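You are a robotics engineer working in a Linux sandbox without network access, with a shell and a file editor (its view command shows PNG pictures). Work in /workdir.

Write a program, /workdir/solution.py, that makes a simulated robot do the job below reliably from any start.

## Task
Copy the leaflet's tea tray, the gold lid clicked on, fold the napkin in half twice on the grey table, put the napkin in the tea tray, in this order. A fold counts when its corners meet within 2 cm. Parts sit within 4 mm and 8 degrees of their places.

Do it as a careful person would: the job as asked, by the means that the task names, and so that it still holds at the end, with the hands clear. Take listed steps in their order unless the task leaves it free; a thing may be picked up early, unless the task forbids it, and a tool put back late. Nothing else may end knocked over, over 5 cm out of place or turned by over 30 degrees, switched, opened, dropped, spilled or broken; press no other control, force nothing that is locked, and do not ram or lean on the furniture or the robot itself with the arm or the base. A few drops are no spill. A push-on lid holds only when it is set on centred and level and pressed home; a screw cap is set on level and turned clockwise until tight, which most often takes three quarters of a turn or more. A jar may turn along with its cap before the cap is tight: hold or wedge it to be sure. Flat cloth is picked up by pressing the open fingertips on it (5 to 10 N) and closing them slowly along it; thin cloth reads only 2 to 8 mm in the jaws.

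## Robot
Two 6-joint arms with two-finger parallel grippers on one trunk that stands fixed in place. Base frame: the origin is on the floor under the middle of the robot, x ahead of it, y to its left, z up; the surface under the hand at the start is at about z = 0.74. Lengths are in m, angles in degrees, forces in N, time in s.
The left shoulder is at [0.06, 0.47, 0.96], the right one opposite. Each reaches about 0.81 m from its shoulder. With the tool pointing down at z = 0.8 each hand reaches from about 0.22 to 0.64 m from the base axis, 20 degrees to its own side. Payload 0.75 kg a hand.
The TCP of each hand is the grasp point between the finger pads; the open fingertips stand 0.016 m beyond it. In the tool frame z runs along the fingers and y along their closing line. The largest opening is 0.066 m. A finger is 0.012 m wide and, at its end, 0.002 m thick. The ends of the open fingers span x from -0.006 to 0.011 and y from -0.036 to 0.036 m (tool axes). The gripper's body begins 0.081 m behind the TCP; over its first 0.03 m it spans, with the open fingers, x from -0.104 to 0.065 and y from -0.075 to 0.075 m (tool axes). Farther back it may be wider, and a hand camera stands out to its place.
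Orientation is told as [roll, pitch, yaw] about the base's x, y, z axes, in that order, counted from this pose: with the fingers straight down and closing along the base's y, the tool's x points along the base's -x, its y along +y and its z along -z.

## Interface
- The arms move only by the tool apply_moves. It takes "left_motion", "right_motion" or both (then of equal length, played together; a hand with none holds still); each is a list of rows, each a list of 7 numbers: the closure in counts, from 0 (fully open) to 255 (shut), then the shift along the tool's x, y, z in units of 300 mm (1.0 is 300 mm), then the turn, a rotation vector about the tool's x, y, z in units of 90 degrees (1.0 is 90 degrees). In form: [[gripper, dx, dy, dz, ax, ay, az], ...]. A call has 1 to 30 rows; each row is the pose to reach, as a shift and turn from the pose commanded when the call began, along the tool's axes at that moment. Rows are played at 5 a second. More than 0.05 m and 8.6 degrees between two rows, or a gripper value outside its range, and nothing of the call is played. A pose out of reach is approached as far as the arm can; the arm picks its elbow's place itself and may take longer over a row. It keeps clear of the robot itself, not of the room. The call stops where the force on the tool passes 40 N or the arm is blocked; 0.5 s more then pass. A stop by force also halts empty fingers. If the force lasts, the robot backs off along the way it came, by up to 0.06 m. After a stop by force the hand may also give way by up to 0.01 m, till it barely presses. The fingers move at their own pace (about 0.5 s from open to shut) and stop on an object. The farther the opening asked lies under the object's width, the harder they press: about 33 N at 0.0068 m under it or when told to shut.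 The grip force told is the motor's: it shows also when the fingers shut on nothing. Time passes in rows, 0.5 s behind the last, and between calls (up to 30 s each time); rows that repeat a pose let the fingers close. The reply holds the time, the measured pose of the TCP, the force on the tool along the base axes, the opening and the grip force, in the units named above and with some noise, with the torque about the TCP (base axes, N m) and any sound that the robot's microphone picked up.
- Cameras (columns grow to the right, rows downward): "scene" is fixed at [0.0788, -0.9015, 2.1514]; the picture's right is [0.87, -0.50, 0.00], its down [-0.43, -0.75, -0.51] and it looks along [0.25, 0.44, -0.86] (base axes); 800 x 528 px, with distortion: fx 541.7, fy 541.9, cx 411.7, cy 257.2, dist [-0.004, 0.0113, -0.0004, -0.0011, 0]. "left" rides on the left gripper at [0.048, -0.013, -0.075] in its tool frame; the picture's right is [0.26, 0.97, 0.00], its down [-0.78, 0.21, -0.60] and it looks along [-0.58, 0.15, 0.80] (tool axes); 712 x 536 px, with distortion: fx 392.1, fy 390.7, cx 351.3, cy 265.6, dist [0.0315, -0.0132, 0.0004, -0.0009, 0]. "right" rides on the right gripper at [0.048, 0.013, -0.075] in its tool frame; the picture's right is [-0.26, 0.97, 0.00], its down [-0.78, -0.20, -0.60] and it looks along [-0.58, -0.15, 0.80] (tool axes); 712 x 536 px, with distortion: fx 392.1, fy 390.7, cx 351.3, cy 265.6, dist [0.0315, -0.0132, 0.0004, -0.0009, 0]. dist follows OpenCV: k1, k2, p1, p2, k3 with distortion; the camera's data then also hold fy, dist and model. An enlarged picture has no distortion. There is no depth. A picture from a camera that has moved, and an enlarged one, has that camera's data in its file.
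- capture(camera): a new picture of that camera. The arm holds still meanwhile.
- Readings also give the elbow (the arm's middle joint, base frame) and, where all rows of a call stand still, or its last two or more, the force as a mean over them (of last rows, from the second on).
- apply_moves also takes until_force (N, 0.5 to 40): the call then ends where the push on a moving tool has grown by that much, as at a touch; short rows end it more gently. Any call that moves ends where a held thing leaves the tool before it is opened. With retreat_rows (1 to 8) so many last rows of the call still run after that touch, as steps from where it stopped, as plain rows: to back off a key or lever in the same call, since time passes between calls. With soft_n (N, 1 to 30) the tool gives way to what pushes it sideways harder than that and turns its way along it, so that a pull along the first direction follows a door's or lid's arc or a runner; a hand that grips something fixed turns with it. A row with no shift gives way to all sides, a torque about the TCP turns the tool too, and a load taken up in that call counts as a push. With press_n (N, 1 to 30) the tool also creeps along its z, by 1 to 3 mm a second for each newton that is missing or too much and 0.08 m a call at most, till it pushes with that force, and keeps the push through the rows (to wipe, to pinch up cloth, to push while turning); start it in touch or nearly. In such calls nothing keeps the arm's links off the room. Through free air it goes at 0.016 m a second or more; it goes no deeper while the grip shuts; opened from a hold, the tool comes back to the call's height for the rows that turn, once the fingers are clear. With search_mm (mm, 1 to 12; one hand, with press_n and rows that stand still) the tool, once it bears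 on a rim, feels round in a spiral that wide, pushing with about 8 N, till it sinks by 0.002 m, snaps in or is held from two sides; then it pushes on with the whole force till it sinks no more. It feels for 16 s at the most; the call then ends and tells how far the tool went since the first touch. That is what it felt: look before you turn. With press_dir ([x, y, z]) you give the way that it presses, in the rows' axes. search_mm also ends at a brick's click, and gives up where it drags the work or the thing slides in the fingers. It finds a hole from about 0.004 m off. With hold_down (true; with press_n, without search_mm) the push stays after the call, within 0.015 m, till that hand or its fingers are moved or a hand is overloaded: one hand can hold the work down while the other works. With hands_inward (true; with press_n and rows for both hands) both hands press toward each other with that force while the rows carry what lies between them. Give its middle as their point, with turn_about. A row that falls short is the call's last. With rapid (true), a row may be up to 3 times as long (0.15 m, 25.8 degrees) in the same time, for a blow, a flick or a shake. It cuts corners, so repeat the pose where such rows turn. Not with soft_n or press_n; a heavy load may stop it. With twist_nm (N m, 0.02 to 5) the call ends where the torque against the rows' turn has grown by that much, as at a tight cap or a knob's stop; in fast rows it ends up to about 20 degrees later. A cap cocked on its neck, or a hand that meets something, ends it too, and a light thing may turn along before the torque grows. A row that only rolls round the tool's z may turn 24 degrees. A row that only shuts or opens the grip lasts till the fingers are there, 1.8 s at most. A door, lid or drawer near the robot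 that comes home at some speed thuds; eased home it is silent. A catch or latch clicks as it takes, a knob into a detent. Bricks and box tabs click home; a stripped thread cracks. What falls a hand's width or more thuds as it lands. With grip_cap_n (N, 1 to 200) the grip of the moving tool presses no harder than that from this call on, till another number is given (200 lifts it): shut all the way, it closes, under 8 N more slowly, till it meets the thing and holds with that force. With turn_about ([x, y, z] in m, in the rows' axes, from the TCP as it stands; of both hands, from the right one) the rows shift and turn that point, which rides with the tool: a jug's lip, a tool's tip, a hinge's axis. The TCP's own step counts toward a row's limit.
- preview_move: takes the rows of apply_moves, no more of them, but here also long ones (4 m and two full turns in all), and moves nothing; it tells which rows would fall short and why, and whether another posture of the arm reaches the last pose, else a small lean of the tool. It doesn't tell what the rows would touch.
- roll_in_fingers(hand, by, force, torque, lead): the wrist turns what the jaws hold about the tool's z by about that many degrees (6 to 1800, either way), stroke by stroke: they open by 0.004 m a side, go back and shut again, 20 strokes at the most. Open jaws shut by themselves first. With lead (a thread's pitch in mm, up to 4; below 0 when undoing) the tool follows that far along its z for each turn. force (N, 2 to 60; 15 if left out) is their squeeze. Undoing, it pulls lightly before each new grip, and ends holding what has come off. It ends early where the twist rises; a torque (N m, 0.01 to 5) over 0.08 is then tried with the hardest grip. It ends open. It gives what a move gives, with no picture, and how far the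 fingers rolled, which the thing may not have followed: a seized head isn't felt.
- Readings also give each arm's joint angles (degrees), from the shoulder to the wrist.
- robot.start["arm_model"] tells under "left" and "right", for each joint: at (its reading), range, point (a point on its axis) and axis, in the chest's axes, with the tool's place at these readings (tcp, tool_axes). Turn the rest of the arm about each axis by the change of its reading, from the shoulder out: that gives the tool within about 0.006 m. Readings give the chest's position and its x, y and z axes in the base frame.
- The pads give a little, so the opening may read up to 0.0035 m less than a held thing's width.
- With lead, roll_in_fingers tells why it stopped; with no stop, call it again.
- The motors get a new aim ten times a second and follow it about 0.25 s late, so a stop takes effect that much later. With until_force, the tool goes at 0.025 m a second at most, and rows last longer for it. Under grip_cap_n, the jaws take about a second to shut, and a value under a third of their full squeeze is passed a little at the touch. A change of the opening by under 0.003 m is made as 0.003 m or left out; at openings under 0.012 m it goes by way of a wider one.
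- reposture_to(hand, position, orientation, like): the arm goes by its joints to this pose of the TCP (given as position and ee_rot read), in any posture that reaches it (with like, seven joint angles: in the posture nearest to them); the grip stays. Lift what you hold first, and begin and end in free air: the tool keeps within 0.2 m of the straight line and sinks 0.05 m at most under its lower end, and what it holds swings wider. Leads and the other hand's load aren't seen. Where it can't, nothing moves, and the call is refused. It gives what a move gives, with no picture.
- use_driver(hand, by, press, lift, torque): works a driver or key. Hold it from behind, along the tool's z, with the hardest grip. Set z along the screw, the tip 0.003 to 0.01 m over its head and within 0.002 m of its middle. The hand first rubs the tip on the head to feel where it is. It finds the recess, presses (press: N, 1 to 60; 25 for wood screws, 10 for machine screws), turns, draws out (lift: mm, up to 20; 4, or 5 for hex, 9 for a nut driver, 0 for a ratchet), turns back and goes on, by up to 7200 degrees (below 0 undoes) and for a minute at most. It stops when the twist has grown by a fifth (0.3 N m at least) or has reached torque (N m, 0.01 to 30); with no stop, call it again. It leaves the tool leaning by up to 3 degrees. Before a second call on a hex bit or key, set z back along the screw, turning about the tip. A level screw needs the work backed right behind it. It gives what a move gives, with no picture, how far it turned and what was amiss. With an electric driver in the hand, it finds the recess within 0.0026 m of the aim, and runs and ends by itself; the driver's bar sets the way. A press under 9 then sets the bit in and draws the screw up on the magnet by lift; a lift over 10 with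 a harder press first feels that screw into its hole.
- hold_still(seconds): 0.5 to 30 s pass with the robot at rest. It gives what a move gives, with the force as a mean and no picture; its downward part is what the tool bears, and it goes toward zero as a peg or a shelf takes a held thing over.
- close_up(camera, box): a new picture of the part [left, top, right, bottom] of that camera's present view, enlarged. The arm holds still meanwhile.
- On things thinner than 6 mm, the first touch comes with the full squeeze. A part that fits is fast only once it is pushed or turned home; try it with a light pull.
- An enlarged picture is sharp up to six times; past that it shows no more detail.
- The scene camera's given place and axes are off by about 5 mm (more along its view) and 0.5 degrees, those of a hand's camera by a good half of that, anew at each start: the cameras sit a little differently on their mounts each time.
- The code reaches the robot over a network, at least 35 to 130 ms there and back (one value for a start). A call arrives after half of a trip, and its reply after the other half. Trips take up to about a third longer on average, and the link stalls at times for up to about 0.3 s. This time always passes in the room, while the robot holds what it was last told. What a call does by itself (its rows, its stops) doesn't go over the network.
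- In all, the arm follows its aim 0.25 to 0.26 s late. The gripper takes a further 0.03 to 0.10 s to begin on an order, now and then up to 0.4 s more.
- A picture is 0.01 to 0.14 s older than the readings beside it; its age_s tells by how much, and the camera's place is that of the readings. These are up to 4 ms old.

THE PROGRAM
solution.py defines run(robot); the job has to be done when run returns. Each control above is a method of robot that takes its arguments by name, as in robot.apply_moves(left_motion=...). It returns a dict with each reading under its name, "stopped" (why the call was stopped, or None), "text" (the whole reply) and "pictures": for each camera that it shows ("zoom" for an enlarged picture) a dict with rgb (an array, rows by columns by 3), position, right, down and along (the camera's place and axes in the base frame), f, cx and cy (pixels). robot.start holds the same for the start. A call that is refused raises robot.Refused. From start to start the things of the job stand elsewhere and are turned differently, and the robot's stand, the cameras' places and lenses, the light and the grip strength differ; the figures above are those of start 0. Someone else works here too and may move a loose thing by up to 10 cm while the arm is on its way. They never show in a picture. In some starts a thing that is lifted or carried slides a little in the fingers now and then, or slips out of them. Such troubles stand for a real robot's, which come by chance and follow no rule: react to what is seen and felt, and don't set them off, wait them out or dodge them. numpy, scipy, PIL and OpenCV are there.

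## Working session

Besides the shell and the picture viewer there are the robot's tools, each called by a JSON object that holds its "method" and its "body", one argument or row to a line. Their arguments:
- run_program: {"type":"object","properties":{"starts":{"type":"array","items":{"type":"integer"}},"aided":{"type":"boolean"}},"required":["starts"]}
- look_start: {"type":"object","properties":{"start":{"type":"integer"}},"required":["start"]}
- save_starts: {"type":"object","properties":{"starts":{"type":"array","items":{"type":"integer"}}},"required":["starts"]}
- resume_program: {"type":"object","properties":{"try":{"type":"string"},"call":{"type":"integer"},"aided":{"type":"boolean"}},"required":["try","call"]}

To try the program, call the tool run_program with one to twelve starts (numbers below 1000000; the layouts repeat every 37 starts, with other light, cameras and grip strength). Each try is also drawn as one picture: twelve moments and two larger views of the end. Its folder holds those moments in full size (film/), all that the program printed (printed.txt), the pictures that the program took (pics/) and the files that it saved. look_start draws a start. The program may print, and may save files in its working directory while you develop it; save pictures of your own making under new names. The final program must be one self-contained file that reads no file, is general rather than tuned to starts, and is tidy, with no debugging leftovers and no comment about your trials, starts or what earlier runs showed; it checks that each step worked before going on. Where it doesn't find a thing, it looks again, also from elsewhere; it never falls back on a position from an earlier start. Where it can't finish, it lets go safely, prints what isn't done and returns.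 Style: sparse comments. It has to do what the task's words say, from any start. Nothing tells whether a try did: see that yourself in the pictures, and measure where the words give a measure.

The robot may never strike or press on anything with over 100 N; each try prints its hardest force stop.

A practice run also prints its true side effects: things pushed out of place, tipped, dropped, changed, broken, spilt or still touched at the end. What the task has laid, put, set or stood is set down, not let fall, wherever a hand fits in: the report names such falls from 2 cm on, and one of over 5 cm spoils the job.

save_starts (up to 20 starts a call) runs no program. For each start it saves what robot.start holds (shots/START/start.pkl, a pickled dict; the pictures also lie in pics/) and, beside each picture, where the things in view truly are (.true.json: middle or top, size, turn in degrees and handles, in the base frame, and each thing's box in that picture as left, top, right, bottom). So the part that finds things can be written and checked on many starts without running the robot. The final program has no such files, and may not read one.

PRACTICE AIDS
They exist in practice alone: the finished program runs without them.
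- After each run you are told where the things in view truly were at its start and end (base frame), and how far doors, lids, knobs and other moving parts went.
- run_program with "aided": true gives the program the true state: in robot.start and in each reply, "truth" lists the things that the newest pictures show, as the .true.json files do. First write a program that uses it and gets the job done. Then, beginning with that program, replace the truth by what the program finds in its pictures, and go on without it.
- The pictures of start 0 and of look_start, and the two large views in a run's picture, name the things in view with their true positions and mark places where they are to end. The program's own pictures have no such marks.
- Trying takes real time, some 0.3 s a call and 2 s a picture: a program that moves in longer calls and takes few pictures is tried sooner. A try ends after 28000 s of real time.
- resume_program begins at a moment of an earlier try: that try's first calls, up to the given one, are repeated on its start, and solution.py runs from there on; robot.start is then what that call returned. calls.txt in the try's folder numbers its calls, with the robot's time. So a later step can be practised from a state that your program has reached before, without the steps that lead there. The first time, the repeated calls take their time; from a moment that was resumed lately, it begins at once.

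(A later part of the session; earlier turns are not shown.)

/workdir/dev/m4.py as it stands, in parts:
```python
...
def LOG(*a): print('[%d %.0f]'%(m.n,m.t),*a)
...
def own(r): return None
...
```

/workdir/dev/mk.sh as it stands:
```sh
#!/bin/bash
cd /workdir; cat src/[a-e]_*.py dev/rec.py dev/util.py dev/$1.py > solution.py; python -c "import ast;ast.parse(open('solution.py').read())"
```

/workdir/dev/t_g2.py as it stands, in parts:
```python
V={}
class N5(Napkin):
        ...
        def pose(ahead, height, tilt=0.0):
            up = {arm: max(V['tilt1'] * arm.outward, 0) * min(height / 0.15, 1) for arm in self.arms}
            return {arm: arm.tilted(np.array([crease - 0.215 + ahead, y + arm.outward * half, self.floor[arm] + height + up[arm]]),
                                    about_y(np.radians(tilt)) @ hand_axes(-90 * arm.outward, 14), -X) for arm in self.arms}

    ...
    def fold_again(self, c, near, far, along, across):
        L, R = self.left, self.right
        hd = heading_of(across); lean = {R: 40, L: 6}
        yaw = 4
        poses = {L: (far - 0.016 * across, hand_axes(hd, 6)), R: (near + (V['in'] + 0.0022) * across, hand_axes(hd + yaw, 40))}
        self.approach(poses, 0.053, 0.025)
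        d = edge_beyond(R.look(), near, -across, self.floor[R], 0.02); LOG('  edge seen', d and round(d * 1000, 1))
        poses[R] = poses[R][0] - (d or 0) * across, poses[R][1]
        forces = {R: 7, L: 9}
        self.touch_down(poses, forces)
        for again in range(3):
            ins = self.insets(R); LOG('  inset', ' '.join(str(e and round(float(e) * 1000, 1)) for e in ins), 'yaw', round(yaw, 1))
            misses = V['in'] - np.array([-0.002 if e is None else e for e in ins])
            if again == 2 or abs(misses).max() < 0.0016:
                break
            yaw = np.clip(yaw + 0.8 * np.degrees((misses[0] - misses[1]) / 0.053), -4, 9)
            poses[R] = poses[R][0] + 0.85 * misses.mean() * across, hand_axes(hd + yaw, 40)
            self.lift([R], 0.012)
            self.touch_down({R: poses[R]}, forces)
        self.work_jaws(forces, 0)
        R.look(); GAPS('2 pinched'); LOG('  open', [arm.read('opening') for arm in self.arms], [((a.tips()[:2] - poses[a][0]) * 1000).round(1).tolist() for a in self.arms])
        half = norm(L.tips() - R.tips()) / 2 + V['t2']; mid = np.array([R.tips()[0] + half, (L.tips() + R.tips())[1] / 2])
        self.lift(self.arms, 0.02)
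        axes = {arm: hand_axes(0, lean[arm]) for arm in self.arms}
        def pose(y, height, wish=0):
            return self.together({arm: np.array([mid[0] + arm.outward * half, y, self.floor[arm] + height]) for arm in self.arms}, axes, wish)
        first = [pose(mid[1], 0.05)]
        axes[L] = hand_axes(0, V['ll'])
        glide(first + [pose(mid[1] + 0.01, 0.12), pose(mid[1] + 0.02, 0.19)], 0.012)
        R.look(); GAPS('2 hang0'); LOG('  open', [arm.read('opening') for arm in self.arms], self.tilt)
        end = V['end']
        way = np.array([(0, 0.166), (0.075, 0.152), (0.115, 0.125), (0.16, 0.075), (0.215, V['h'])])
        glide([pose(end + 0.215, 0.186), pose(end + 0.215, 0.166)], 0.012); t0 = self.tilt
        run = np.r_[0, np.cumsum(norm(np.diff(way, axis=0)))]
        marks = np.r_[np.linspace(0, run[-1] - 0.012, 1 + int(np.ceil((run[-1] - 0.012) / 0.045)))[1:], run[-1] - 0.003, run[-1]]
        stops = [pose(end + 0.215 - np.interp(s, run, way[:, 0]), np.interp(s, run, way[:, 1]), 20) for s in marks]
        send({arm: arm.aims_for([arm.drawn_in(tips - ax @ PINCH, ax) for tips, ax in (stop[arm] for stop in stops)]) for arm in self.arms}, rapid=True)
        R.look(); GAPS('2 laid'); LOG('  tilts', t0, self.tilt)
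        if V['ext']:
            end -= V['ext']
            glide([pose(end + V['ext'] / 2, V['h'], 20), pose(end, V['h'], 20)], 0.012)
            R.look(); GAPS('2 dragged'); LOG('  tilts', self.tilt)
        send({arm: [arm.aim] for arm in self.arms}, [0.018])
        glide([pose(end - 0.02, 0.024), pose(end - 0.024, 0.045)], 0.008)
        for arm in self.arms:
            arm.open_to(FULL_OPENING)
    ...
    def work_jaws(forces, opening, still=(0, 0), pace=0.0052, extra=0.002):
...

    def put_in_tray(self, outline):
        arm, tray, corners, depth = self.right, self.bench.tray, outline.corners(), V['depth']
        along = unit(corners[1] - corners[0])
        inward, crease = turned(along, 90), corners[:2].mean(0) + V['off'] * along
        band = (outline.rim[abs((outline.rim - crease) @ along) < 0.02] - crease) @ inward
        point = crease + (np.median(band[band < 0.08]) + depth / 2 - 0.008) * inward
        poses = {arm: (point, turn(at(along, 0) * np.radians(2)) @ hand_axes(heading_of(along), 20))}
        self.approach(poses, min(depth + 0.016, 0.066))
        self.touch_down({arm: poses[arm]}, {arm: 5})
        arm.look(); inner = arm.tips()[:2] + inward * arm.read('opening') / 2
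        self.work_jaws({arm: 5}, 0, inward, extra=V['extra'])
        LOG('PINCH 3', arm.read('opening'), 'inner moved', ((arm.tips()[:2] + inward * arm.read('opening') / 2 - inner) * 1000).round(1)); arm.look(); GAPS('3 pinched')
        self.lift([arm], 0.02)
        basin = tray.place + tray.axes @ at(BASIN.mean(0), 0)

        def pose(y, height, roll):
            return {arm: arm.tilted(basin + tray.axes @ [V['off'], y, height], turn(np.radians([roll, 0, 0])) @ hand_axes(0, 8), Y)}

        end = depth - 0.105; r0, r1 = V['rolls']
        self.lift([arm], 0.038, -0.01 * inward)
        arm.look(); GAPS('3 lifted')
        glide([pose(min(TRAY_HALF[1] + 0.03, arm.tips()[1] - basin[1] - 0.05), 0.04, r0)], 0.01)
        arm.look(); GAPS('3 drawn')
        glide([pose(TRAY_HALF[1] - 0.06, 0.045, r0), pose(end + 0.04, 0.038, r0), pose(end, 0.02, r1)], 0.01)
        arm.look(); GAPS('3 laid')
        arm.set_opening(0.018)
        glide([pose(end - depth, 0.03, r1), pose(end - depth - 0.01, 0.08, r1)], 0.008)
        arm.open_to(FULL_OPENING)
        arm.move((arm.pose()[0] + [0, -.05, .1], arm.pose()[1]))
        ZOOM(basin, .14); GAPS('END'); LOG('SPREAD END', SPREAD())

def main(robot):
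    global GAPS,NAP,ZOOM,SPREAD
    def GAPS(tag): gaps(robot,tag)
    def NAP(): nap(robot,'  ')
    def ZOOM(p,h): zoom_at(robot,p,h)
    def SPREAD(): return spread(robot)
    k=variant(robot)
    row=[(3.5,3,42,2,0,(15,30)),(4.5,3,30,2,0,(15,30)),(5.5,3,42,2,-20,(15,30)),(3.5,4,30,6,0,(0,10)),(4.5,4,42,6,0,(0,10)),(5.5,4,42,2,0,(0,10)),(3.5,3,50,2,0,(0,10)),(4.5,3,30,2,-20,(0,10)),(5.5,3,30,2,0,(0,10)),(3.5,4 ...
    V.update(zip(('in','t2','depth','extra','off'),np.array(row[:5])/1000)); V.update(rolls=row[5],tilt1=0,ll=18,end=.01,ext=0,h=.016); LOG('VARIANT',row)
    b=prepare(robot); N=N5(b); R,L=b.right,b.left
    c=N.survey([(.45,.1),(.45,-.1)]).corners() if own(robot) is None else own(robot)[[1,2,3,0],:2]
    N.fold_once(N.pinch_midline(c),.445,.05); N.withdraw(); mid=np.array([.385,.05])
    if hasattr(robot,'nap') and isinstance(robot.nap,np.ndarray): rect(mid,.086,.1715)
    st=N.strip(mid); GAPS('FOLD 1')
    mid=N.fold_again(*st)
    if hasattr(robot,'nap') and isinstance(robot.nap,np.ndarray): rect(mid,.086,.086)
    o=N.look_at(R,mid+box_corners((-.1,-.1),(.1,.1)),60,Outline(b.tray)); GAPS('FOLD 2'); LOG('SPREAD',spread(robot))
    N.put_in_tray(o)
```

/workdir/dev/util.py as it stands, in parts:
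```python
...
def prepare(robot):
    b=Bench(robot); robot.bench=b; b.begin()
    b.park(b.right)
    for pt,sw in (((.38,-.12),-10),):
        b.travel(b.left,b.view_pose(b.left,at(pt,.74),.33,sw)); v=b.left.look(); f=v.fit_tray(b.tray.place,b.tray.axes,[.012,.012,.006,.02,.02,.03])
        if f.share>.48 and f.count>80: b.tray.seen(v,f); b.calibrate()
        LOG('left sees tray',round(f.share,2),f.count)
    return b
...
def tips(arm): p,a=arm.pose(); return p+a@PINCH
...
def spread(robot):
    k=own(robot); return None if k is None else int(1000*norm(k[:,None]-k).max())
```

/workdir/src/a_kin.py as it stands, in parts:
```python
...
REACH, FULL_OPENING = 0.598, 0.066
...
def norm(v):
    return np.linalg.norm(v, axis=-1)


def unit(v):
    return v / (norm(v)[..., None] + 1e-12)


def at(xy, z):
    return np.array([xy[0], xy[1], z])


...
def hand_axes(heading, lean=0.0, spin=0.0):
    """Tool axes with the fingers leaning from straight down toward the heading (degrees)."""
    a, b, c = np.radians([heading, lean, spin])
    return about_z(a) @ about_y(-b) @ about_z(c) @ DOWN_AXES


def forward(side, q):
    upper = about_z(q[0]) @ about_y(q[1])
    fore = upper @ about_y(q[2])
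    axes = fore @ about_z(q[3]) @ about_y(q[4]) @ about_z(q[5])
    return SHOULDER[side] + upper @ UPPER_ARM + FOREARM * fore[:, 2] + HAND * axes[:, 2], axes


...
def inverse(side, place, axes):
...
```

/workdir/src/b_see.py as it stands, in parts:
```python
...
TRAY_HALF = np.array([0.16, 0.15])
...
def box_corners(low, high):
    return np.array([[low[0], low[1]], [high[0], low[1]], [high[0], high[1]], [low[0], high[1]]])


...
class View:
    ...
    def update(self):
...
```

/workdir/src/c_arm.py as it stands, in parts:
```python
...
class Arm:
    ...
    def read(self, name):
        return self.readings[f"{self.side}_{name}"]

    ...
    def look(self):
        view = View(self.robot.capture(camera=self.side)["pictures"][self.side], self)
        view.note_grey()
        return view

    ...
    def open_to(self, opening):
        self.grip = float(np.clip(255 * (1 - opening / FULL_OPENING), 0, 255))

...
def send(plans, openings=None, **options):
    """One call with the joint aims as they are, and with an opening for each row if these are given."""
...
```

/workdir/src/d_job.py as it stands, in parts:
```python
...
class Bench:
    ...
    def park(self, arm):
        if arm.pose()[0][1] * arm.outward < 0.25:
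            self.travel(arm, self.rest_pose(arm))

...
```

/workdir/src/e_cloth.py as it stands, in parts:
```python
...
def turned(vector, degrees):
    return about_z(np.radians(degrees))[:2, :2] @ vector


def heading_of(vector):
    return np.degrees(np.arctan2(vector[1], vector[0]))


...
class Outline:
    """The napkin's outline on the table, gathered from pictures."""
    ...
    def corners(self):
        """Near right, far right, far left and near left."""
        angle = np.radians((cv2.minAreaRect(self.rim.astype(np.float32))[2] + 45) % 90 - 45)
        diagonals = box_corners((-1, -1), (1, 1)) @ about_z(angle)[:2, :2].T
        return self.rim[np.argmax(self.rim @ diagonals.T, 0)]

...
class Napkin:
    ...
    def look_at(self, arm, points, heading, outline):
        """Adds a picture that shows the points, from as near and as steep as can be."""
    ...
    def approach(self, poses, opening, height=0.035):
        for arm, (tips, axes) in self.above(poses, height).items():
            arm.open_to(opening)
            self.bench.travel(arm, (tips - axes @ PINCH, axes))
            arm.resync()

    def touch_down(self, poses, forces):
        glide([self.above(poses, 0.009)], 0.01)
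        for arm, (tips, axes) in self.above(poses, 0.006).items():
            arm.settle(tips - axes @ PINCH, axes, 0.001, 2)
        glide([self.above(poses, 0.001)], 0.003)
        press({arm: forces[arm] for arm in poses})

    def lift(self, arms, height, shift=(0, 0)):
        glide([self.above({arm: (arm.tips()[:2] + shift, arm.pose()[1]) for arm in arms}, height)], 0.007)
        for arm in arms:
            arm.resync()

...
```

```bash
cd /workdir; python - <<'E'
s=open('dev/t_g2.py').read()
s=s.replace("yaw = 4\n","yaw = 3\n")
s=s.replace("poses = {L: (far - 0.016 * across, hand_axes(hd, 6)), R: (near + (V['in'] + 0.0022) * across, hand_axes(hd + yaw, 40))}",
"poses = {L: (far - 0.016 * across + V['dl'] * along, hand_axes(hd, 6)), R: (near + (V['in'] + 0.0022) * across + V['dr'] * along, hand_axes(hd + yaw, 40))}")
s=s.replace("        self.work_jaws(forces, 0)\n        R.look(); GAPS('2 pinched')","        LOG('  pressed', [((a.tips()[:2] - poses[a][0]) * 1000).round(1).tolist() for a in self.arms])\n        self.work_jaws(forces, 0)\n        R.look(); GAPS('2 pinched')")
s=s.replace("R.look(); GAPS('2 hang0');","ZOOM(at(mid, .85), .12); L.look(); R.look(); GAPS('2 hang0');")
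s=s.replace("R.look(); GAPS('2 laid');","ZOOM(np.array([mid[0], .08, .75]), .12); L.look(); GAPS('2 laid');")
s=s.replace("    def put_in_tray(self, outline):","""    def rub(self, arm, shift):
        start = arm.tips()[:2]
        for _ in range(3):
            rest = start + shift - arm.tips()[:2]
            if rest @ unit(shift) < 0.0015:
                break
            place, axes = forward(arm.side, arm.aim); count = 2 + int(norm(rest) / 0.004)
            send({arm: [inverse(arm.side, place + at(rest, 0) * k / count, axes) for k in range(1, count + 1)]})
        LOG('  rubbed', ((arm.tips()[:2] - start) * 1000).round(1))

    def square_up(self, o, amount):
        L, R = self.left, self.right
        c = o.corners(); across = unit(c[1] - c[0] + c[2] - c[3]); along = turned(across, 90)
        far = o.rim[(o.rim - c.mean(0)) @ across > 0.03]
        q = far[np.argmax(far @ (along + 0.25 * across))]
        LOG('  Q', (q * 1000).round(), (c * 1000).round().tolist())
        poses = {L: (q - 0.012 * across - 0.005 * along, hand_axes(heading_of(across), 4))}
        self.approach(poses, 0, 0.025)
        if V['pin']:
            poses[R] = c[:2].mean(0) + 0.025 * along - 0.02 * across, hand_axes(heading_of(along), 20)
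            self.approach({R: poses[R]}, 0.066, 0.035)
        else:
            self.bench.park(R)
        self.touch_down(poses, {L: 4, R: 5})
        L.look(); GAPS('Q pressed')
        self.rub(L, amount * across)
        L.look(); GAPS('Q rubbed')
        self.lift(list(poses), 0.04)
        L.open_to(FULL_OPENING)
        self.bench.park(L)

    def put_in_tray(self, outline):""")
s=s.replace("self.touch_down({arm: poses[arm]}, {arm: 5})","self.touch_down({arm: poses[arm]}, {arm: V['F']})").replace("self.work_jaws({arm: 5}, 0, inward","self.work_jaws({arm: V['F']}, 0, inward")
s=s.replace("[V['off'], y, height]","[0.012, y, height]")
s=s.replace("self.lift([arm], 0.038, -0.01 * inward)","self.lift([arm], V['H'] - 0.002, -0.01 * inward)")
s=s.replace("arm.tips()[1] - basin[1] - 0.05), 0.04, r0)]","arm.tips()[1] - basin[1] - 0.05), V['H'], r0)]").replace("pose(TRAY_HALF[1] - 0.06, 0.045, r0), pose(end + 0.04, 0.038, r0)","pose(TRAY_HALF[1] - 0.06, V['H'] + 0.003, r0), pose(end + 0.04, V['H'] - 0.002, r0)")
a=s.index("    row=[("); b=s.index("    b=prepare(robot)")
s=s[:a]+"""    row=[(1.5,2,1,5,30,0),(4.5,2,1,9,30,0),(7.5,2,0,5,40,0),(1.5,3,0,9,40,0),(4.5,3,1,5,30,15),(7.5,3,1,9,30,15),(3,2,0,5,30,-15),(6,2,0,9,30,-15),(3,3,1,5,40,15),(6,3,1,9,40,15),(3,1,0,13,30,0),(6,1,1,13,30,15)][k]
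    V.update(dl=row[0]/1000,dr=row[1]/1000,pin=row[2],F=row[3],H=row[4]/1000,rolls=(row[5],row[5]+10),tilt1=0,ll=18,end=.01,ext=0,h=.016,t2=.003,depth=.03,extra=.003,off=0); V['in']=.004; LOG('VARIANT',row)
"""+s[b:]
s=s.replace("    N.put_in_tray(o)","""    kk=own(robot); sc=.015 if kk is None else (kk[1]-kk[0]+kk[2]-kk[3])[0]/2+.002
    if .006<sc<.045:
        N.square_up(o,sc)
        o=N.look_at(R,mid+box_corners((-.1,-.1),(.1,.1)),60,Outline(b.tray)); GAPS('SQUARED'); LOG('SPREAD',spread(robot))
    N.put_in_tray(o)""")
open('dev/t_h2.py','w').write(s)
E
K=0 python dev/m4.py 49 t_h2 | tail -32; dev/mk.sh t_h2
```

```text
[36 64] PINCH 1 [(0.002, np.float64(0.7386)), (0.002, np.float64(0.7386))]
[50 116]   length -1 340
[50 116]   length 1 342
[50 116]   bulge -0.9 crease -3.0 width 172 skew 1.7
[50 116] FOLD 1 [[344.0, 110.0, 1055.0], [417.0, -331.0, 935.0]] [-10, 0]
[53 123]   edge seen 2.2
[59 133]   inset 3.8 -1.8 yaw 3
[65 140]   inset 3.8 2.2 yaw -1.8
[71 146]   inset 4.2 3.8 yaw -3.2
[71 146]   pressed [[-5.8, 5.5], [-4.0, -10.7]]
[73 151] 2 pinched [[446.0, 62.0, 740.0], [303.0, 41.0, 743.0]] [4, 39]
[73 151]   open [0.002, 0.002] [[-9.8, 9.2], [-4.0, -10.7]]
[77 162] 2 hang0 [[454.0, 72.0, 929.0], [303.0, 72.0, 929.0]] [18, 40]
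[77 162]   open [0.002, 0.002] 0
[80 175] 2 laid [[454.0, 10.0, 755.0], [303.0, 10.0, 755.0]] [18, 40]
[80 175]   tilts 44 8
[87 194] FOLD 2 [[417.0, 331.0, 935.0], [381.0, -51.0, 1026.0]] [0, -2]
[87 194] SPREAD None
[87 194]   Q [460. 160.] [[290.0, -10.0], [462.0, -10.0], [460.0, 160.0], [290.0, 160.0]]
[95 210] Q pressed [[446.0, 157.0, 740.0], [353.0, 9.0, 742.0]] [3, -1]
[97 213]   rubbed [14.9 -0.3]
[98 213] Q rubbed [[461.0, 156.0, 740.0], [353.0, 9.0, 742.0]] [3, -1]
[102 223] SQUARED [[417.0, 331.0, 935.0], [381.0, -51.0, 1026.0]] [0, -2]
[102 223] SPREAD None
[109 235] PINCH 3 0.002 inner moved [ 1.  -1.5]
[110 235] 3 pinched [[417.0, 331.0, 935.0], [374.0, 13.0, 741.0]] [0, 19]
[113 238] 3 lifted [[417.0, 331.0, 935.0], [373.0, 3.0, 767.0]] [0, 19]
[115 242] 3 drawn [[417.0, 331.0, 935.0], [407.0, -103.0, 770.0]] [0, 8]
[117 248] 3 laid [[417.0, 331.0, 935.0], [408.0, -359.0, 760.0]] [0, 8]
[120 254] END [[417.0, 331.0, 935.0], [408.0, -449.0, 920.0]] [0, 8]
[120 254] SPREAD END None
real 12.49579906463623 sim 254.20000000000007 calls 120
```

{"method": "run_program", "body": {
  "starts": [12,49,86,123,160,197,234,271,308,345,382,419],
  "aided": true
}}

```text
start 12: the program ran to its end; ended at 185 s after 95 calls; force stops 0; side effects: none; picture: runs/041_start12/film.png
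truly, at the start (base frame, m): small tea cup middle [0.302, 0.528, 0.767], turned -171.0 degrees; small tea cup middle [0.642, 0.343, 0.767], turned 64.0 degrees; honey pot middle [0.728, 0.306, 0.777], turned -121.0 degrees; honey pot lid middle [0.284, 0.393, 0.754], turned 155.0 degrees; tea caddy middle [0.428, 0.483, 0.773], turned 168.0 degrees; tea strainer middle [0.464, 0.576, 0.754], turned -94.0 degrees; caddy lid middle [0.5, 0.399, 0.748], turned -68.0 degrees; napkin middle [0.458, 0.088, 0.74], its own corners [[0.283, 0.267, 0.741], [0.283, -0.077, 0.741], [0.624, -0.084, 0.741], [0.625, 0.26, 0.741]], 100% lying open; grey table top [0.585, 0.06, 0.74], turned -90.0 degrees; tea tray top [0.396, -0.285, 0.746], turned -90.0 degrees; tea tray middle [0.44, -0.285, 0.749], turned -90.0 degrees
truly, at the end (base frame, m): small tea cup middle [0.302, 0.528, 0.767], turned -171.0 degrees; small tea cup middle [0.642, 0.343, 0.767], turned 64.0 degrees; honey pot middle [0.728, 0.306, 0.777], turned -121.0 degrees; honey pot lid middle [0.284, 0.393, 0.754], turned 155.0 degrees; tea caddy middle [0.428, 0.483, 0.773], turned 168.0 degrees; tea strainer middle [0.464, 0.576, 0.754], turned -94.0 degrees; caddy lid middle [0.5, 0.399, 0.748], turned -68.0 degrees; napkin middle [0.411, -0.295, 0.75], its own corners [[0.329, -0.218, 0.748], [0.331, -0.213, 0.747], [0.337, -0.199, 0.747], [0.353, -0.204, 0.749]], 28% lying open; grey table top [0.585, 0.06, 0.74], turned -90.0 degrees; tea tray top [0.396, -0.285, 0.746], turned -90.0 degrees; tea tray middle [0.44, -0.285, 0.749], turned -90.0 degrees; tea tray leaflet middle [0.783, -0.22, 0.873], turned -79.0 degrees

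start 49: the program ran to its end; ended at 182 s after 94 calls; force stops 0; side effects: none; picture: runs/041_start49/film.png
truly, at the start (base frame, m): small tea cup middle [0.302, 0.528, 0.767], turned -171.0 degrees; small tea cup middle [0.642, 0.343, 0.767], turned 64.0 degrees; honey pot middle [0.728, 0.306, 0.777], turned -121.0 degrees; honey pot lid middle [0.284, 0.393, 0.754], turned 155.0 degrees; tea caddy middle [0.428, 0.483, 0.773], turned 168.0 degrees; tea strainer middle [0.464, 0.576, 0.754], turned -94.0 degrees; caddy lid middle [0.5, 0.399, 0.748], turned -68.0 degrees; napkin middle [0.458, 0.088, 0.74], its own corners [[0.283, 0.267, 0.741], [0.283, -0.077, 0.741], [0.624, -0.084, 0.741], [0.625, 0.26, 0.741]], 100% lying open; grey table top [0.585, 0.06, 0.74], turned -90.0 degrees; tea tray top [0.396, -0.285, 0.746], turned -90.0 degrees; tea tray middle [0.44, -0.285, 0.749], turned -90.0 degrees
truly, at the end (base frame, m): small tea cup middle [0.302, 0.528, 0.767], turned -171.0 degrees; small tea cup middle [0.642, 0.343, 0.767], turned 64.0 degrees; honey pot middle [0.728, 0.306, 0.777], turned -121.0 degrees; honey pot lid middle [0.284, 0.393, 0.754], turned 155.0 degrees; tea caddy middle [0.428, 0.483, 0.773], turned 168.0 degrees; tea strainer middle [0.464, 0.576, 0.754], turned -94.0 degrees; caddy lid middle [0.5, 0.399, 0.748], turned -68.0 degrees; napkin middle [0.414, -0.292, 0.75], its own corners [[0.329, -0.216, 0.747], [0.35, -0.198, 0.747], [0.348, -0.192, 0.748], [0.361, -0.195, 0.749]], 27% lying open; grey table top [0.585, 0.06, 0.74], turned -90.0 degrees; tea tray middle [0.44, -0.285, 0.749], turned -90.0 degrees; tea tray leaflet middle [0.783, -0.22, 0.873], turned -79.0 degrees

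start 86: the program ran to its end; ended at 185 s after 91 calls; force stops 0; side effects: none; picture: runs/041_start86/film.png
truly, at the start (base frame, m): small tea cup middle [0.302, 0.528, 0.767], turned -171.0 degrees; small tea cup middle [0.642, 0.343, 0.767], turned 64.0 degrees; honey pot middle [0.728, 0.306, 0.777], turned -121.0 degrees; honey pot lid middle [0.284, 0.393, 0.754], turned 155.0 degrees; tea caddy middle [0.428, 0.484, 0.773], turned 168.0 degrees; tea strainer middle [0.464, 0.576, 0.754], turned -94.0 degrees; caddy lid middle [0.5, 0.4, 0.748], turned -68.0 degrees; napkin middle [0.458, 0.088, 0.74], its own corners [[0.283, 0.267, 0.741], [0.283, -0.076, 0.741], [0.624, -0.083, 0.741], [0.624, 0.26, 0.741]], 100% lying open; grey table top [0.585, 0.06, 0.74], turned -90.0 degrees; tea tray top [0.397, -0.285, 0.746], turned -90.0 degrees; tea tray middle [0.44, -0.285, 0.749], turned -90.0 degrees
truly, at the end (base frame, m): small tea cup middle [0.302, 0.528, 0.767], turned -171.0 degrees; small tea cup middle [0.642, 0.343, 0.767], turned 64.0 degrees; honey pot middle [0.728, 0.306, 0.777], turned -121.0 degrees; honey pot lid middle [0.284, 0.393, 0.754], turned 155.0 degrees; tea caddy middle [0.428, 0.484, 0.773], turned 168.0 degrees; tea strainer middle [0.464, 0.576, 0.754], turned -94.0 degrees; caddy lid middle [0.5, 0.4, 0.748], turned -68.0 degrees; napkin middle [0.409, -0.293, 0.75], its own corners [[0.318, -0.228, 0.749], [0.321, -0.221, 0.747], [0.315, -0.212, 0.747], [0.331, -0.225, 0.749]], 28% lying open; grey table top [0.585, 0.06, 0.74], turned -90.0 degrees; tea tray top [0.397, -0.285, 0.746], turned -90.0 degrees; tea tray middle [0.44, -0.285, 0.749], turned -90.0 degrees; tea tray leaflet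 middle [0.783, -0.22, 0.873], turned -79.0 degrees

start 123: the program ran to its end; ended at 217 s after 114 calls; force stops 0; side effects: none; picture: runs/041_start123/film.png
truly, at the start (base frame, m): small tea cup middle [0.302, 0.528, 0.767], turned -171.0 degrees; small tea cup middle [0.642, 0.343, 0.767], turned 64.0 degrees; honey pot middle [0.728, 0.306, 0.777], turned -121.0 degrees; honey pot lid middle [0.284, 0.393, 0.754], turned 155.0 degrees; tea caddy middle [0.428, 0.483, 0.773], turned 168.0 degrees; tea strainer middle [0.464, 0.576, 0.754], turned -94.0 degrees; caddy lid middle [0.5, 0.399, 0.748], turned -68.0 degrees; napkin middle [0.458, 0.088, 0.74], its own corners [[0.283, 0.267, 0.741], [0.283, -0.077, 0.741], [0.624, -0.084, 0.741], [0.625, 0.26, 0.741]], 100% lying open; grey table top [0.585, 0.06, 0.74], turned -90.0 degrees; tea tray top [0.396, -0.285, 0.746], turned -90.0 degrees; tea tray middle [0.44, -0.285, 0.749], turned -90.0 degrees
truly, at the end (base frame, m): small tea cup middle [0.302, 0.528, 0.767], turned -171.0 degrees; small tea cup middle [0.642, 0.343, 0.767], turned 64.0 degrees; honey pot middle [0.728, 0.306, 0.777], turned -121.0 degrees; honey pot lid middle [0.284, 0.393, 0.754], turned 155.0 degrees; tea caddy middle [0.428, 0.483, 0.773], turned 168.0 degrees; tea strainer middle [0.464, 0.576, 0.754], turned -94.0 degrees; caddy lid middle [0.5, 0.399, 0.748], turned -68.0 degrees; napkin middle [0.402, -0.308, 0.752], its own corners [[0.306, -0.24, 0.747], [0.335, -0.232, 0.747], [0.318, -0.225, 0.747], [0.316, -0.236, 0.747]], 27% lying open; grey table top [0.585, 0.06, 0.74], turned -90.0 degrees; tea tray top [0.396, -0.285, 0.746], turned -90.0 degrees; tea tray middle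 [0.44, -0.285, 0.749], turned -90.0 degrees; tea tray leaflet middle [0.783, -0.22, 0.873], turned -79.0 degrees

start 160: the program ran to its end; ended at 223 s after 118 calls; force stops 0; side effects: none; picture: runs/041_start160/film.png
truly, at the start (base frame, m): small tea cup middle [0.302, 0.528, 0.767], turned -171.0 degrees; small tea cup middle [0.642, 0.343, 0.767], turned 64.0 degrees; honey pot middle [0.728, 0.306, 0.777], turned -121.0 degrees; honey pot lid middle [0.284, 0.393, 0.754], turned 155.0 degrees; tea caddy middle [0.428, 0.484, 0.773], turned 168.0 degrees; tea strainer middle [0.464, 0.576, 0.754], turned -94.0 degrees; caddy lid middle [0.5, 0.4, 0.748], turned -68.0 degrees; napkin middle [0.458, 0.088, 0.74], its own corners [[0.283, 0.267, 0.741], [0.283, -0.076, 0.741], [0.624, -0.083, 0.741], [0.624, 0.26, 0.741]], 100% lying open; grey table top [0.585, 0.06, 0.74], turned -90.0 degrees; tea tray top [0.397, -0.285, 0.746], turned -90.0 degrees; tea tray middle [0.44, -0.285, 0.749], turned -90.0 degrees
truly, at the end (base frame, m): small tea cup middle [0.302, 0.528, 0.767], turned -171.0 degrees; small tea cup middle [0.642, 0.343, 0.767], turned 64.0 degrees; honey pot middle [0.728, 0.306, 0.777], turned -121.0 degrees; honey pot lid middle [0.284, 0.393, 0.754], turned 155.0 degrees; tea caddy middle [0.428, 0.484, 0.773], turned 168.0 degrees; tea strainer middle [0.464, 0.576, 0.754], turned -94.0 degrees; caddy lid middle [0.5, 0.4, 0.748], turned -68.0 degrees; napkin middle [0.406, -0.278, 0.75], its own corners [[0.319, -0.202, 0.747], [0.336, -0.204, 0.747], [0.342, -0.177, 0.747], [0.341, -0.177, 0.748]], 29% lying open; grey table top [0.585, 0.06, 0.74], turned -90.0 degrees; tea tray top [0.397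, -0.285, 0.746], turned -90.0 degrees; tea tray middle [0.44, -0.285, 0.749], turned -90.0 degrees; tea tray leaflet middle [0.783, -0.22, 0.873], turned -79.0 degrees

start 197: the program ran to its end; ended at 208 s after 113 calls; force stops 0; side effects: none; picture: runs/041_start197/film.png
truly, at the start (base frame, m): small tea cup middle [0.302, 0.528, 0.767], turned -171.0 degrees; small tea cup middle [0.642, 0.343, 0.767], turned 64.0 degrees; honey pot middle [0.728, 0.306, 0.777], turned -121.0 degrees; honey pot lid middle [0.284, 0.393, 0.754], turned 155.0 degrees; tea caddy middle [0.428, 0.484, 0.773], turned 168.0 degrees; tea strainer middle [0.464, 0.576, 0.754], turned -94.0 degrees; caddy lid middle [0.5, 0.4, 0.748], turned -68.0 degrees; napkin middle [0.458, 0.088, 0.74], its own corners [[0.283, 0.267, 0.741], [0.283, -0.076, 0.741], [0.624, -0.083, 0.741], [0.624, 0.26, 0.741]], 100% lying open; grey table top [0.585, 0.06, 0.74], turned -90.0 degrees; tea tray top [0.397, -0.285, 0.746], turned -90.0 degrees; tea tray middle [0.44, -0.285, 0.749], turned -90.0 degrees
truly, at the end (base frame, m): small tea cup middle [0.302, 0.528, 0.767], turned -171.0 degrees; small tea cup middle [0.642, 0.343, 0.767], turned 64.0 degrees; honey pot middle [0.728, 0.306, 0.777], turned -121.0 degrees; honey pot lid middle [0.284, 0.393, 0.754], turned 155.0 degrees; tea caddy middle [0.428, 0.484, 0.773], turned 168.0 degrees; tea strainer middle [0.464, 0.576, 0.754], turned -94.0 degrees; caddy lid middle [0.5, 0.4, 0.748], turned -68.0 degrees; napkin middle [0.401, -0.305, 0.751], its own corners [[0.318, -0.223, 0.75], [0.328, -0.219, 0.747], [0.335, -0.21, 0.748], [0.333, -0.215, 0.748]], 27% lying open; grey table top [0.585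, 0.06, 0.74], turned -90.0 degrees; tea tray top [0.397, -0.285, 0.746], turned -90.0 degrees; tea tray middle [0.44, -0.285, 0.749], turned -90.0 degrees; tea tray leaflet middle [0.783, -0.22, 0.873], turned -79.0 degrees

start 234: the program ran to its end; ended at 217 s after 121 calls; force stops 0; side effects: none; picture: runs/041_start234/film.png
truly, at the start (base frame, m): small tea cup middle [0.302, 0.528, 0.767], turned -171.0 degrees; small tea cup middle [0.642, 0.343, 0.767], turned 64.0 degrees; honey pot middle [0.728, 0.306, 0.777], turned -121.0 degrees; honey pot lid middle [0.284, 0.393, 0.754], turned 155.0 degrees; tea caddy middle [0.428, 0.483, 0.773], turned 168.0 degrees; tea strainer middle [0.464, 0.576, 0.754], turned -94.0 degrees; caddy lid middle [0.5, 0.399, 0.748], turned -68.0 degrees; napkin middle [0.458, 0.088, 0.74], its own corners [[0.283, 0.267, 0.741], [0.283, -0.077, 0.741], [0.624, -0.084, 0.741], [0.625, 0.26, 0.741]], 100% lying open; grey table top [0.585, 0.06, 0.74], turned -90.0 degrees; tea tray top [0.396, -0.285, 0.746], turned -90.0 degrees; tea tray middle [0.44, -0.285, 0.749], turned -90.0 degrees
truly, at the end (base frame, m): small tea cup middle [0.302, 0.528, 0.767], turned -171.0 degrees; small tea cup middle [0.642, 0.343, 0.767], turned 64.0 degrees; honey pot middle [0.728, 0.306, 0.777], turned -121.0 degrees; honey pot lid middle [0.284, 0.393, 0.754], turned 155.0 degrees; tea caddy middle [0.428, 0.483, 0.773], turned 168.0 degrees; caddy lid middle [0.5, 0.399, 0.748], turned -68.0 degrees; napkin middle [0.402, -0.299, 0.75], its own corners [[0.296, -0.239, 0.747], [0.318, -0.23, 0.747], [0.32, -0.223, 0.747], [0.313, -0.225, 0.747]], 26% lying open; grey table top [0.585, 0.06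, 0.74], turned -90.0 degrees; tea tray top [0.396, -0.285, 0.746], turned -90.0 degrees; tea tray middle [0.44, -0.285, 0.749], turned -90.0 degrees; tea tray leaflet middle [0.783, -0.22, 0.873], turned -79.0 degrees

start 271: the program ran to its end; ended at 192 s after 109 calls; force stops 0; side effects: none; picture: runs/041_start271/film.png
truly, at the start (base frame, m): small tea cup middle [0.302, 0.528, 0.767], turned -171.0 degrees; small tea cup middle [0.642, 0.343, 0.767], turned 64.0 degrees; honey pot middle [0.728, 0.306, 0.777], turned -121.0 degrees; honey pot lid middle [0.284, 0.393, 0.754], turned 155.0 degrees; tea caddy middle [0.428, 0.483, 0.773], turned 168.0 degrees; tea strainer middle [0.464, 0.576, 0.754], turned -94.0 degrees; caddy lid middle [0.5, 0.399, 0.748], turned -68.0 degrees; napkin middle [0.458, 0.088, 0.74], its own corners [[0.283, 0.267, 0.741], [0.283, -0.077, 0.741], [0.624, -0.084, 0.741], [0.625, 0.26, 0.741]], 100% lying open; grey table top [0.585, 0.06, 0.74], turned -90.0 degrees; tea tray top [0.396, -0.285, 0.746], turned -90.0 degrees; tea tray middle [0.44, -0.285, 0.749], turned -90.0 degrees
truly, at the end (base frame, m): small tea cup middle [0.302, 0.528, 0.767], turned -171.0 degrees; small tea cup middle [0.642, 0.343, 0.767], turned 64.0 degrees; honey pot middle [0.728, 0.306, 0.777], turned -121.0 degrees; honey pot lid middle [0.284, 0.393, 0.754], turned 155.0 degrees; tea caddy middle [0.428, 0.483, 0.773], turned 168.0 degrees; tea strainer middle [0.464, 0.576, 0.754], turned -94.0 degrees; caddy lid middle [0.5, 0.399, 0.748], turned -68.0 degrees; napkin middle [0.409, -0.3, 0.753], its own corners [[0.349, -0.215, 0.749], [0.342, -0.232, 0.747], [0.336, -0.214, 0.747], [0.328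, -0.213, 0.748]], 25% lying open; grey table top [0.585, 0.06, 0.74], turned -90.0 degrees; tea tray top [0.396, -0.285, 0.746], turned -90.0 degrees; tea tray middle [0.44, -0.285, 0.749], turned -90.0 degrees; tea tray leaflet middle [0.783, -0.22, 0.873], turned -79.0 degrees

start 308: the program ran to its end; ended at 215 s after 110 calls; force stops 0; side effects: none; picture: runs/041_start308/film.png
truly, at the start (base frame, m): small tea cup middle [0.302, 0.528, 0.767], turned -171.0 degrees; small tea cup middle [0.642, 0.343, 0.767], turned 64.0 degrees; honey pot middle [0.728, 0.306, 0.777], turned -121.0 degrees; tea caddy middle [0.428, 0.483, 0.773], turned 168.0 degrees; tea strainer middle [0.464, 0.576, 0.754], turned -94.0 degrees; caddy lid middle [0.5, 0.399, 0.748], turned -68.0 degrees; napkin middle [0.458, 0.088, 0.74], its own corners [[0.283, 0.267, 0.741], [0.283, -0.077, 0.741], [0.624, -0.084, 0.741], [0.625, 0.26, 0.741]], 100% lying open; grey table top [0.585, 0.06, 0.74], turned -90.0 degrees; tea tray top [0.396, -0.285, 0.746], turned -90.0 degrees
truly, at the end (base frame, m): small tea cup middle [0.302, 0.528, 0.767], turned -171.0 degrees; small tea cup middle [0.642, 0.343, 0.767], turned 64.0 degrees; honey pot middle [0.728, 0.306, 0.777], turned -121.0 degrees; honey pot lid middle [0.284, 0.393, 0.754], turned 155.0 degrees; tea caddy middle [0.428, 0.483, 0.773], turned 168.0 degrees; tea strainer middle [0.464, 0.576, 0.754], turned -94.0 degrees; caddy lid middle [0.5, 0.399, 0.748], turned -68.0 degrees; napkin middle [0.403, -0.298, 0.75], its own corners [[0.31, -0.22, 0.749], [0.333, -0.216, 0.747], [0.334, -0.215, 0.747], [0.324, -0.213, 0.748]], 27% lying open; grey table top [0.585, 0.06, 0.74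], turned -90.0 degrees; tea tray top [0.396, -0.285, 0.746], turned -90.0 degrees; tea tray middle [0.44, -0.285, 0.749], turned -90.0 degrees; tea tray leaflet middle [0.783, -0.22, 0.873], turned -79.0 degrees

start 345: the program ran to its end; ended at 228 s after 118 calls; force stops 0; side effects: none; picture: runs/041_start345/film.png
truly, at the start (base frame, m): small tea cup middle [0.302, 0.528, 0.767], turned -171.0 degrees; small tea cup middle [0.642, 0.343, 0.767], turned 64.0 degrees; honey pot middle [0.728, 0.306, 0.777], turned -121.0 degrees; honey pot lid middle [0.284, 0.393, 0.754], turned 155.0 degrees; tea caddy middle [0.428, 0.483, 0.773], turned 168.0 degrees; tea strainer middle [0.464, 0.576, 0.754], turned -94.0 degrees; caddy lid middle [0.5, 0.399, 0.748], turned -68.0 degrees; napkin middle [0.458, 0.088, 0.74], its own corners [[0.283, 0.267, 0.741], [0.283, -0.077, 0.741], [0.624, -0.084, 0.741], [0.625, 0.26, 0.741]], 100% lying open; grey table top [0.585, 0.06, 0.74], turned -90.0 degrees; tea tray top [0.396, -0.285, 0.746], turned -90.0 degrees
truly, at the end (base frame, m): small tea cup middle [0.302, 0.528, 0.767], turned -171.0 degrees; small tea cup middle [0.642, 0.343, 0.767], turned 64.0 degrees; honey pot middle [0.728, 0.306, 0.777], turned -121.0 degrees; honey pot lid middle [0.284, 0.393, 0.754], turned 155.0 degrees; tea caddy middle [0.428, 0.483, 0.773], turned 168.0 degrees; tea strainer middle [0.464, 0.576, 0.754], turned -94.0 degrees; caddy lid middle [0.5, 0.399, 0.748], turned -68.0 degrees; napkin middle [0.401, -0.294, 0.75], its own corners [[0.294, -0.234, 0.747], [0.332, -0.213, 0.747], [0.326, -0.213, 0.747], [0.316, -0.214, 0.748]], 28% lying open; grey table top [0.585, 0.06, 0.74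], turned -90.0 degrees; tea tray top [0.396, -0.285, 0.746], turned -90.0 degrees; tea tray middle [0.44, -0.285, 0.749], turned -90.0 degrees; tea tray leaflet middle [0.783, -0.22, 0.873], turned -79.0 degrees

start 382: the program ran to its end; ended at 202 s after 108 calls; force stops 0; side effects: none; picture: runs/041_start382/film.png
truly, at the start (base frame, m): small tea cup middle [0.302, 0.528, 0.767], turned -171.0 degrees; small tea cup middle [0.642, 0.343, 0.767], turned 64.0 degrees; honey pot middle [0.728, 0.306, 0.777], turned -121.0 degrees; honey pot lid middle [0.284, 0.393, 0.754], turned 155.0 degrees; tea caddy middle [0.428, 0.483, 0.773], turned 168.0 degrees; tea strainer middle [0.464, 0.576, 0.754], turned -94.0 degrees; caddy lid middle [0.5, 0.399, 0.748], turned -68.0 degrees; napkin middle [0.458, 0.088, 0.74], its own corners [[0.283, 0.267, 0.741], [0.283, -0.077, 0.741], [0.624, -0.084, 0.741], [0.625, 0.26, 0.741]], 100% lying open; grey table top [0.585, 0.06, 0.74], turned -90.0 degrees; tea tray top [0.396, -0.285, 0.746], turned -90.0 degrees; tea tray middle [0.44, -0.285, 0.749], turned -90.0 degrees
truly, at the end (base frame, m): small tea cup middle [0.302, 0.528, 0.767], turned -171.0 degrees; small tea cup middle [0.642, 0.343, 0.767], turned 64.0 degrees; honey pot middle [0.728, 0.306, 0.777], turned -121.0 degrees; honey pot lid middle [0.284, 0.393, 0.754], turned 155.0 degrees; tea caddy middle [0.428, 0.483, 0.773], turned 168.0 degrees; tea strainer middle [0.464, 0.576, 0.754], turned -94.0 degrees; caddy lid middle [0.5, 0.399, 0.748], turned -68.0 degrees; napkin middle [0.411, -0.296, 0.751], its own corners [[0.321, -0.24, 0.747], [0.33, -0.212, 0.747], [0.341, -0.195, 0.747], [0.35, -0.207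, 0.748]], 27% lying open; grey table top [0.585, 0.06, 0.74], turned -90.0 degrees; tea tray top [0.396, -0.285, 0.746], turned -90.0 degrees; tea tray middle [0.44, -0.285, 0.749], turned -90.0 degrees; tea tray leaflet middle [0.783, -0.22, 0.873], turned -79.0 degrees

start 419: the program ran to its end; ended at 202 s after 109 calls; force stops 0; side effects: none; picture: runs/041_start419/film.png
truly, at the start (base frame, m): small tea cup middle [0.302, 0.528, 0.767], turned -171.0 degrees; small tea cup middle [0.642, 0.343, 0.767], turned 64.0 degrees; honey pot middle [0.728, 0.306, 0.777], turned -121.0 degrees; honey pot lid middle [0.284, 0.393, 0.754], turned 155.0 degrees; tea caddy middle [0.428, 0.483, 0.773], turned 168.0 degrees; tea strainer middle [0.464, 0.576, 0.754], turned -94.0 degrees; caddy lid middle [0.5, 0.399, 0.748], turned -68.0 degrees; napkin middle [0.458, 0.088, 0.74], its own corners [[0.283, 0.267, 0.741], [0.283, -0.077, 0.741], [0.624, -0.084, 0.741], [0.625, 0.26, 0.741]], 100% lying open; grey table top [0.585, 0.06, 0.74], turned -90.0 degrees; tea tray top [0.396, -0.285, 0.746], turned -90.0 degrees; tea tray middle [0.44, -0.285, 0.749], turned -90.0 degrees
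truly, at the end (base frame, m): small tea cup middle [0.302, 0.528, 0.767], turned -171.0 degrees; small tea cup middle [0.642, 0.343, 0.767], turned 64.0 degrees; honey pot middle [0.728, 0.306, 0.777], turned -121.0 degrees; honey pot lid middle [0.284, 0.393, 0.754], turned 155.0 degrees; tea caddy middle [0.428, 0.483, 0.773], turned 168.0 degrees; tea strainer middle [0.464, 0.576, 0.754], turned -94.0 degrees; caddy lid middle [0.5, 0.399, 0.748], turned -68.0 degrees; napkin middle [0.402, -0.304, 0.754], its own corners [[0.307, -0.229, 0.747], [0.335, -0.231, 0.747], [0.319, -0.227, 0.747], [0.322, -0.229, 0.748]], 25% lying open; grey table top [0.585, 0.06, 0.74], turned -90.0 degrees; tea tray top [0.396, -0.285, 0.746], turned -90.0 degrees; tea tray middle [0.44, -0.285, 0.749], turned -90.0 degrees; tea tray leaflet middle [0.783, -0.22, 0.873], turned -79.0 degrees
```

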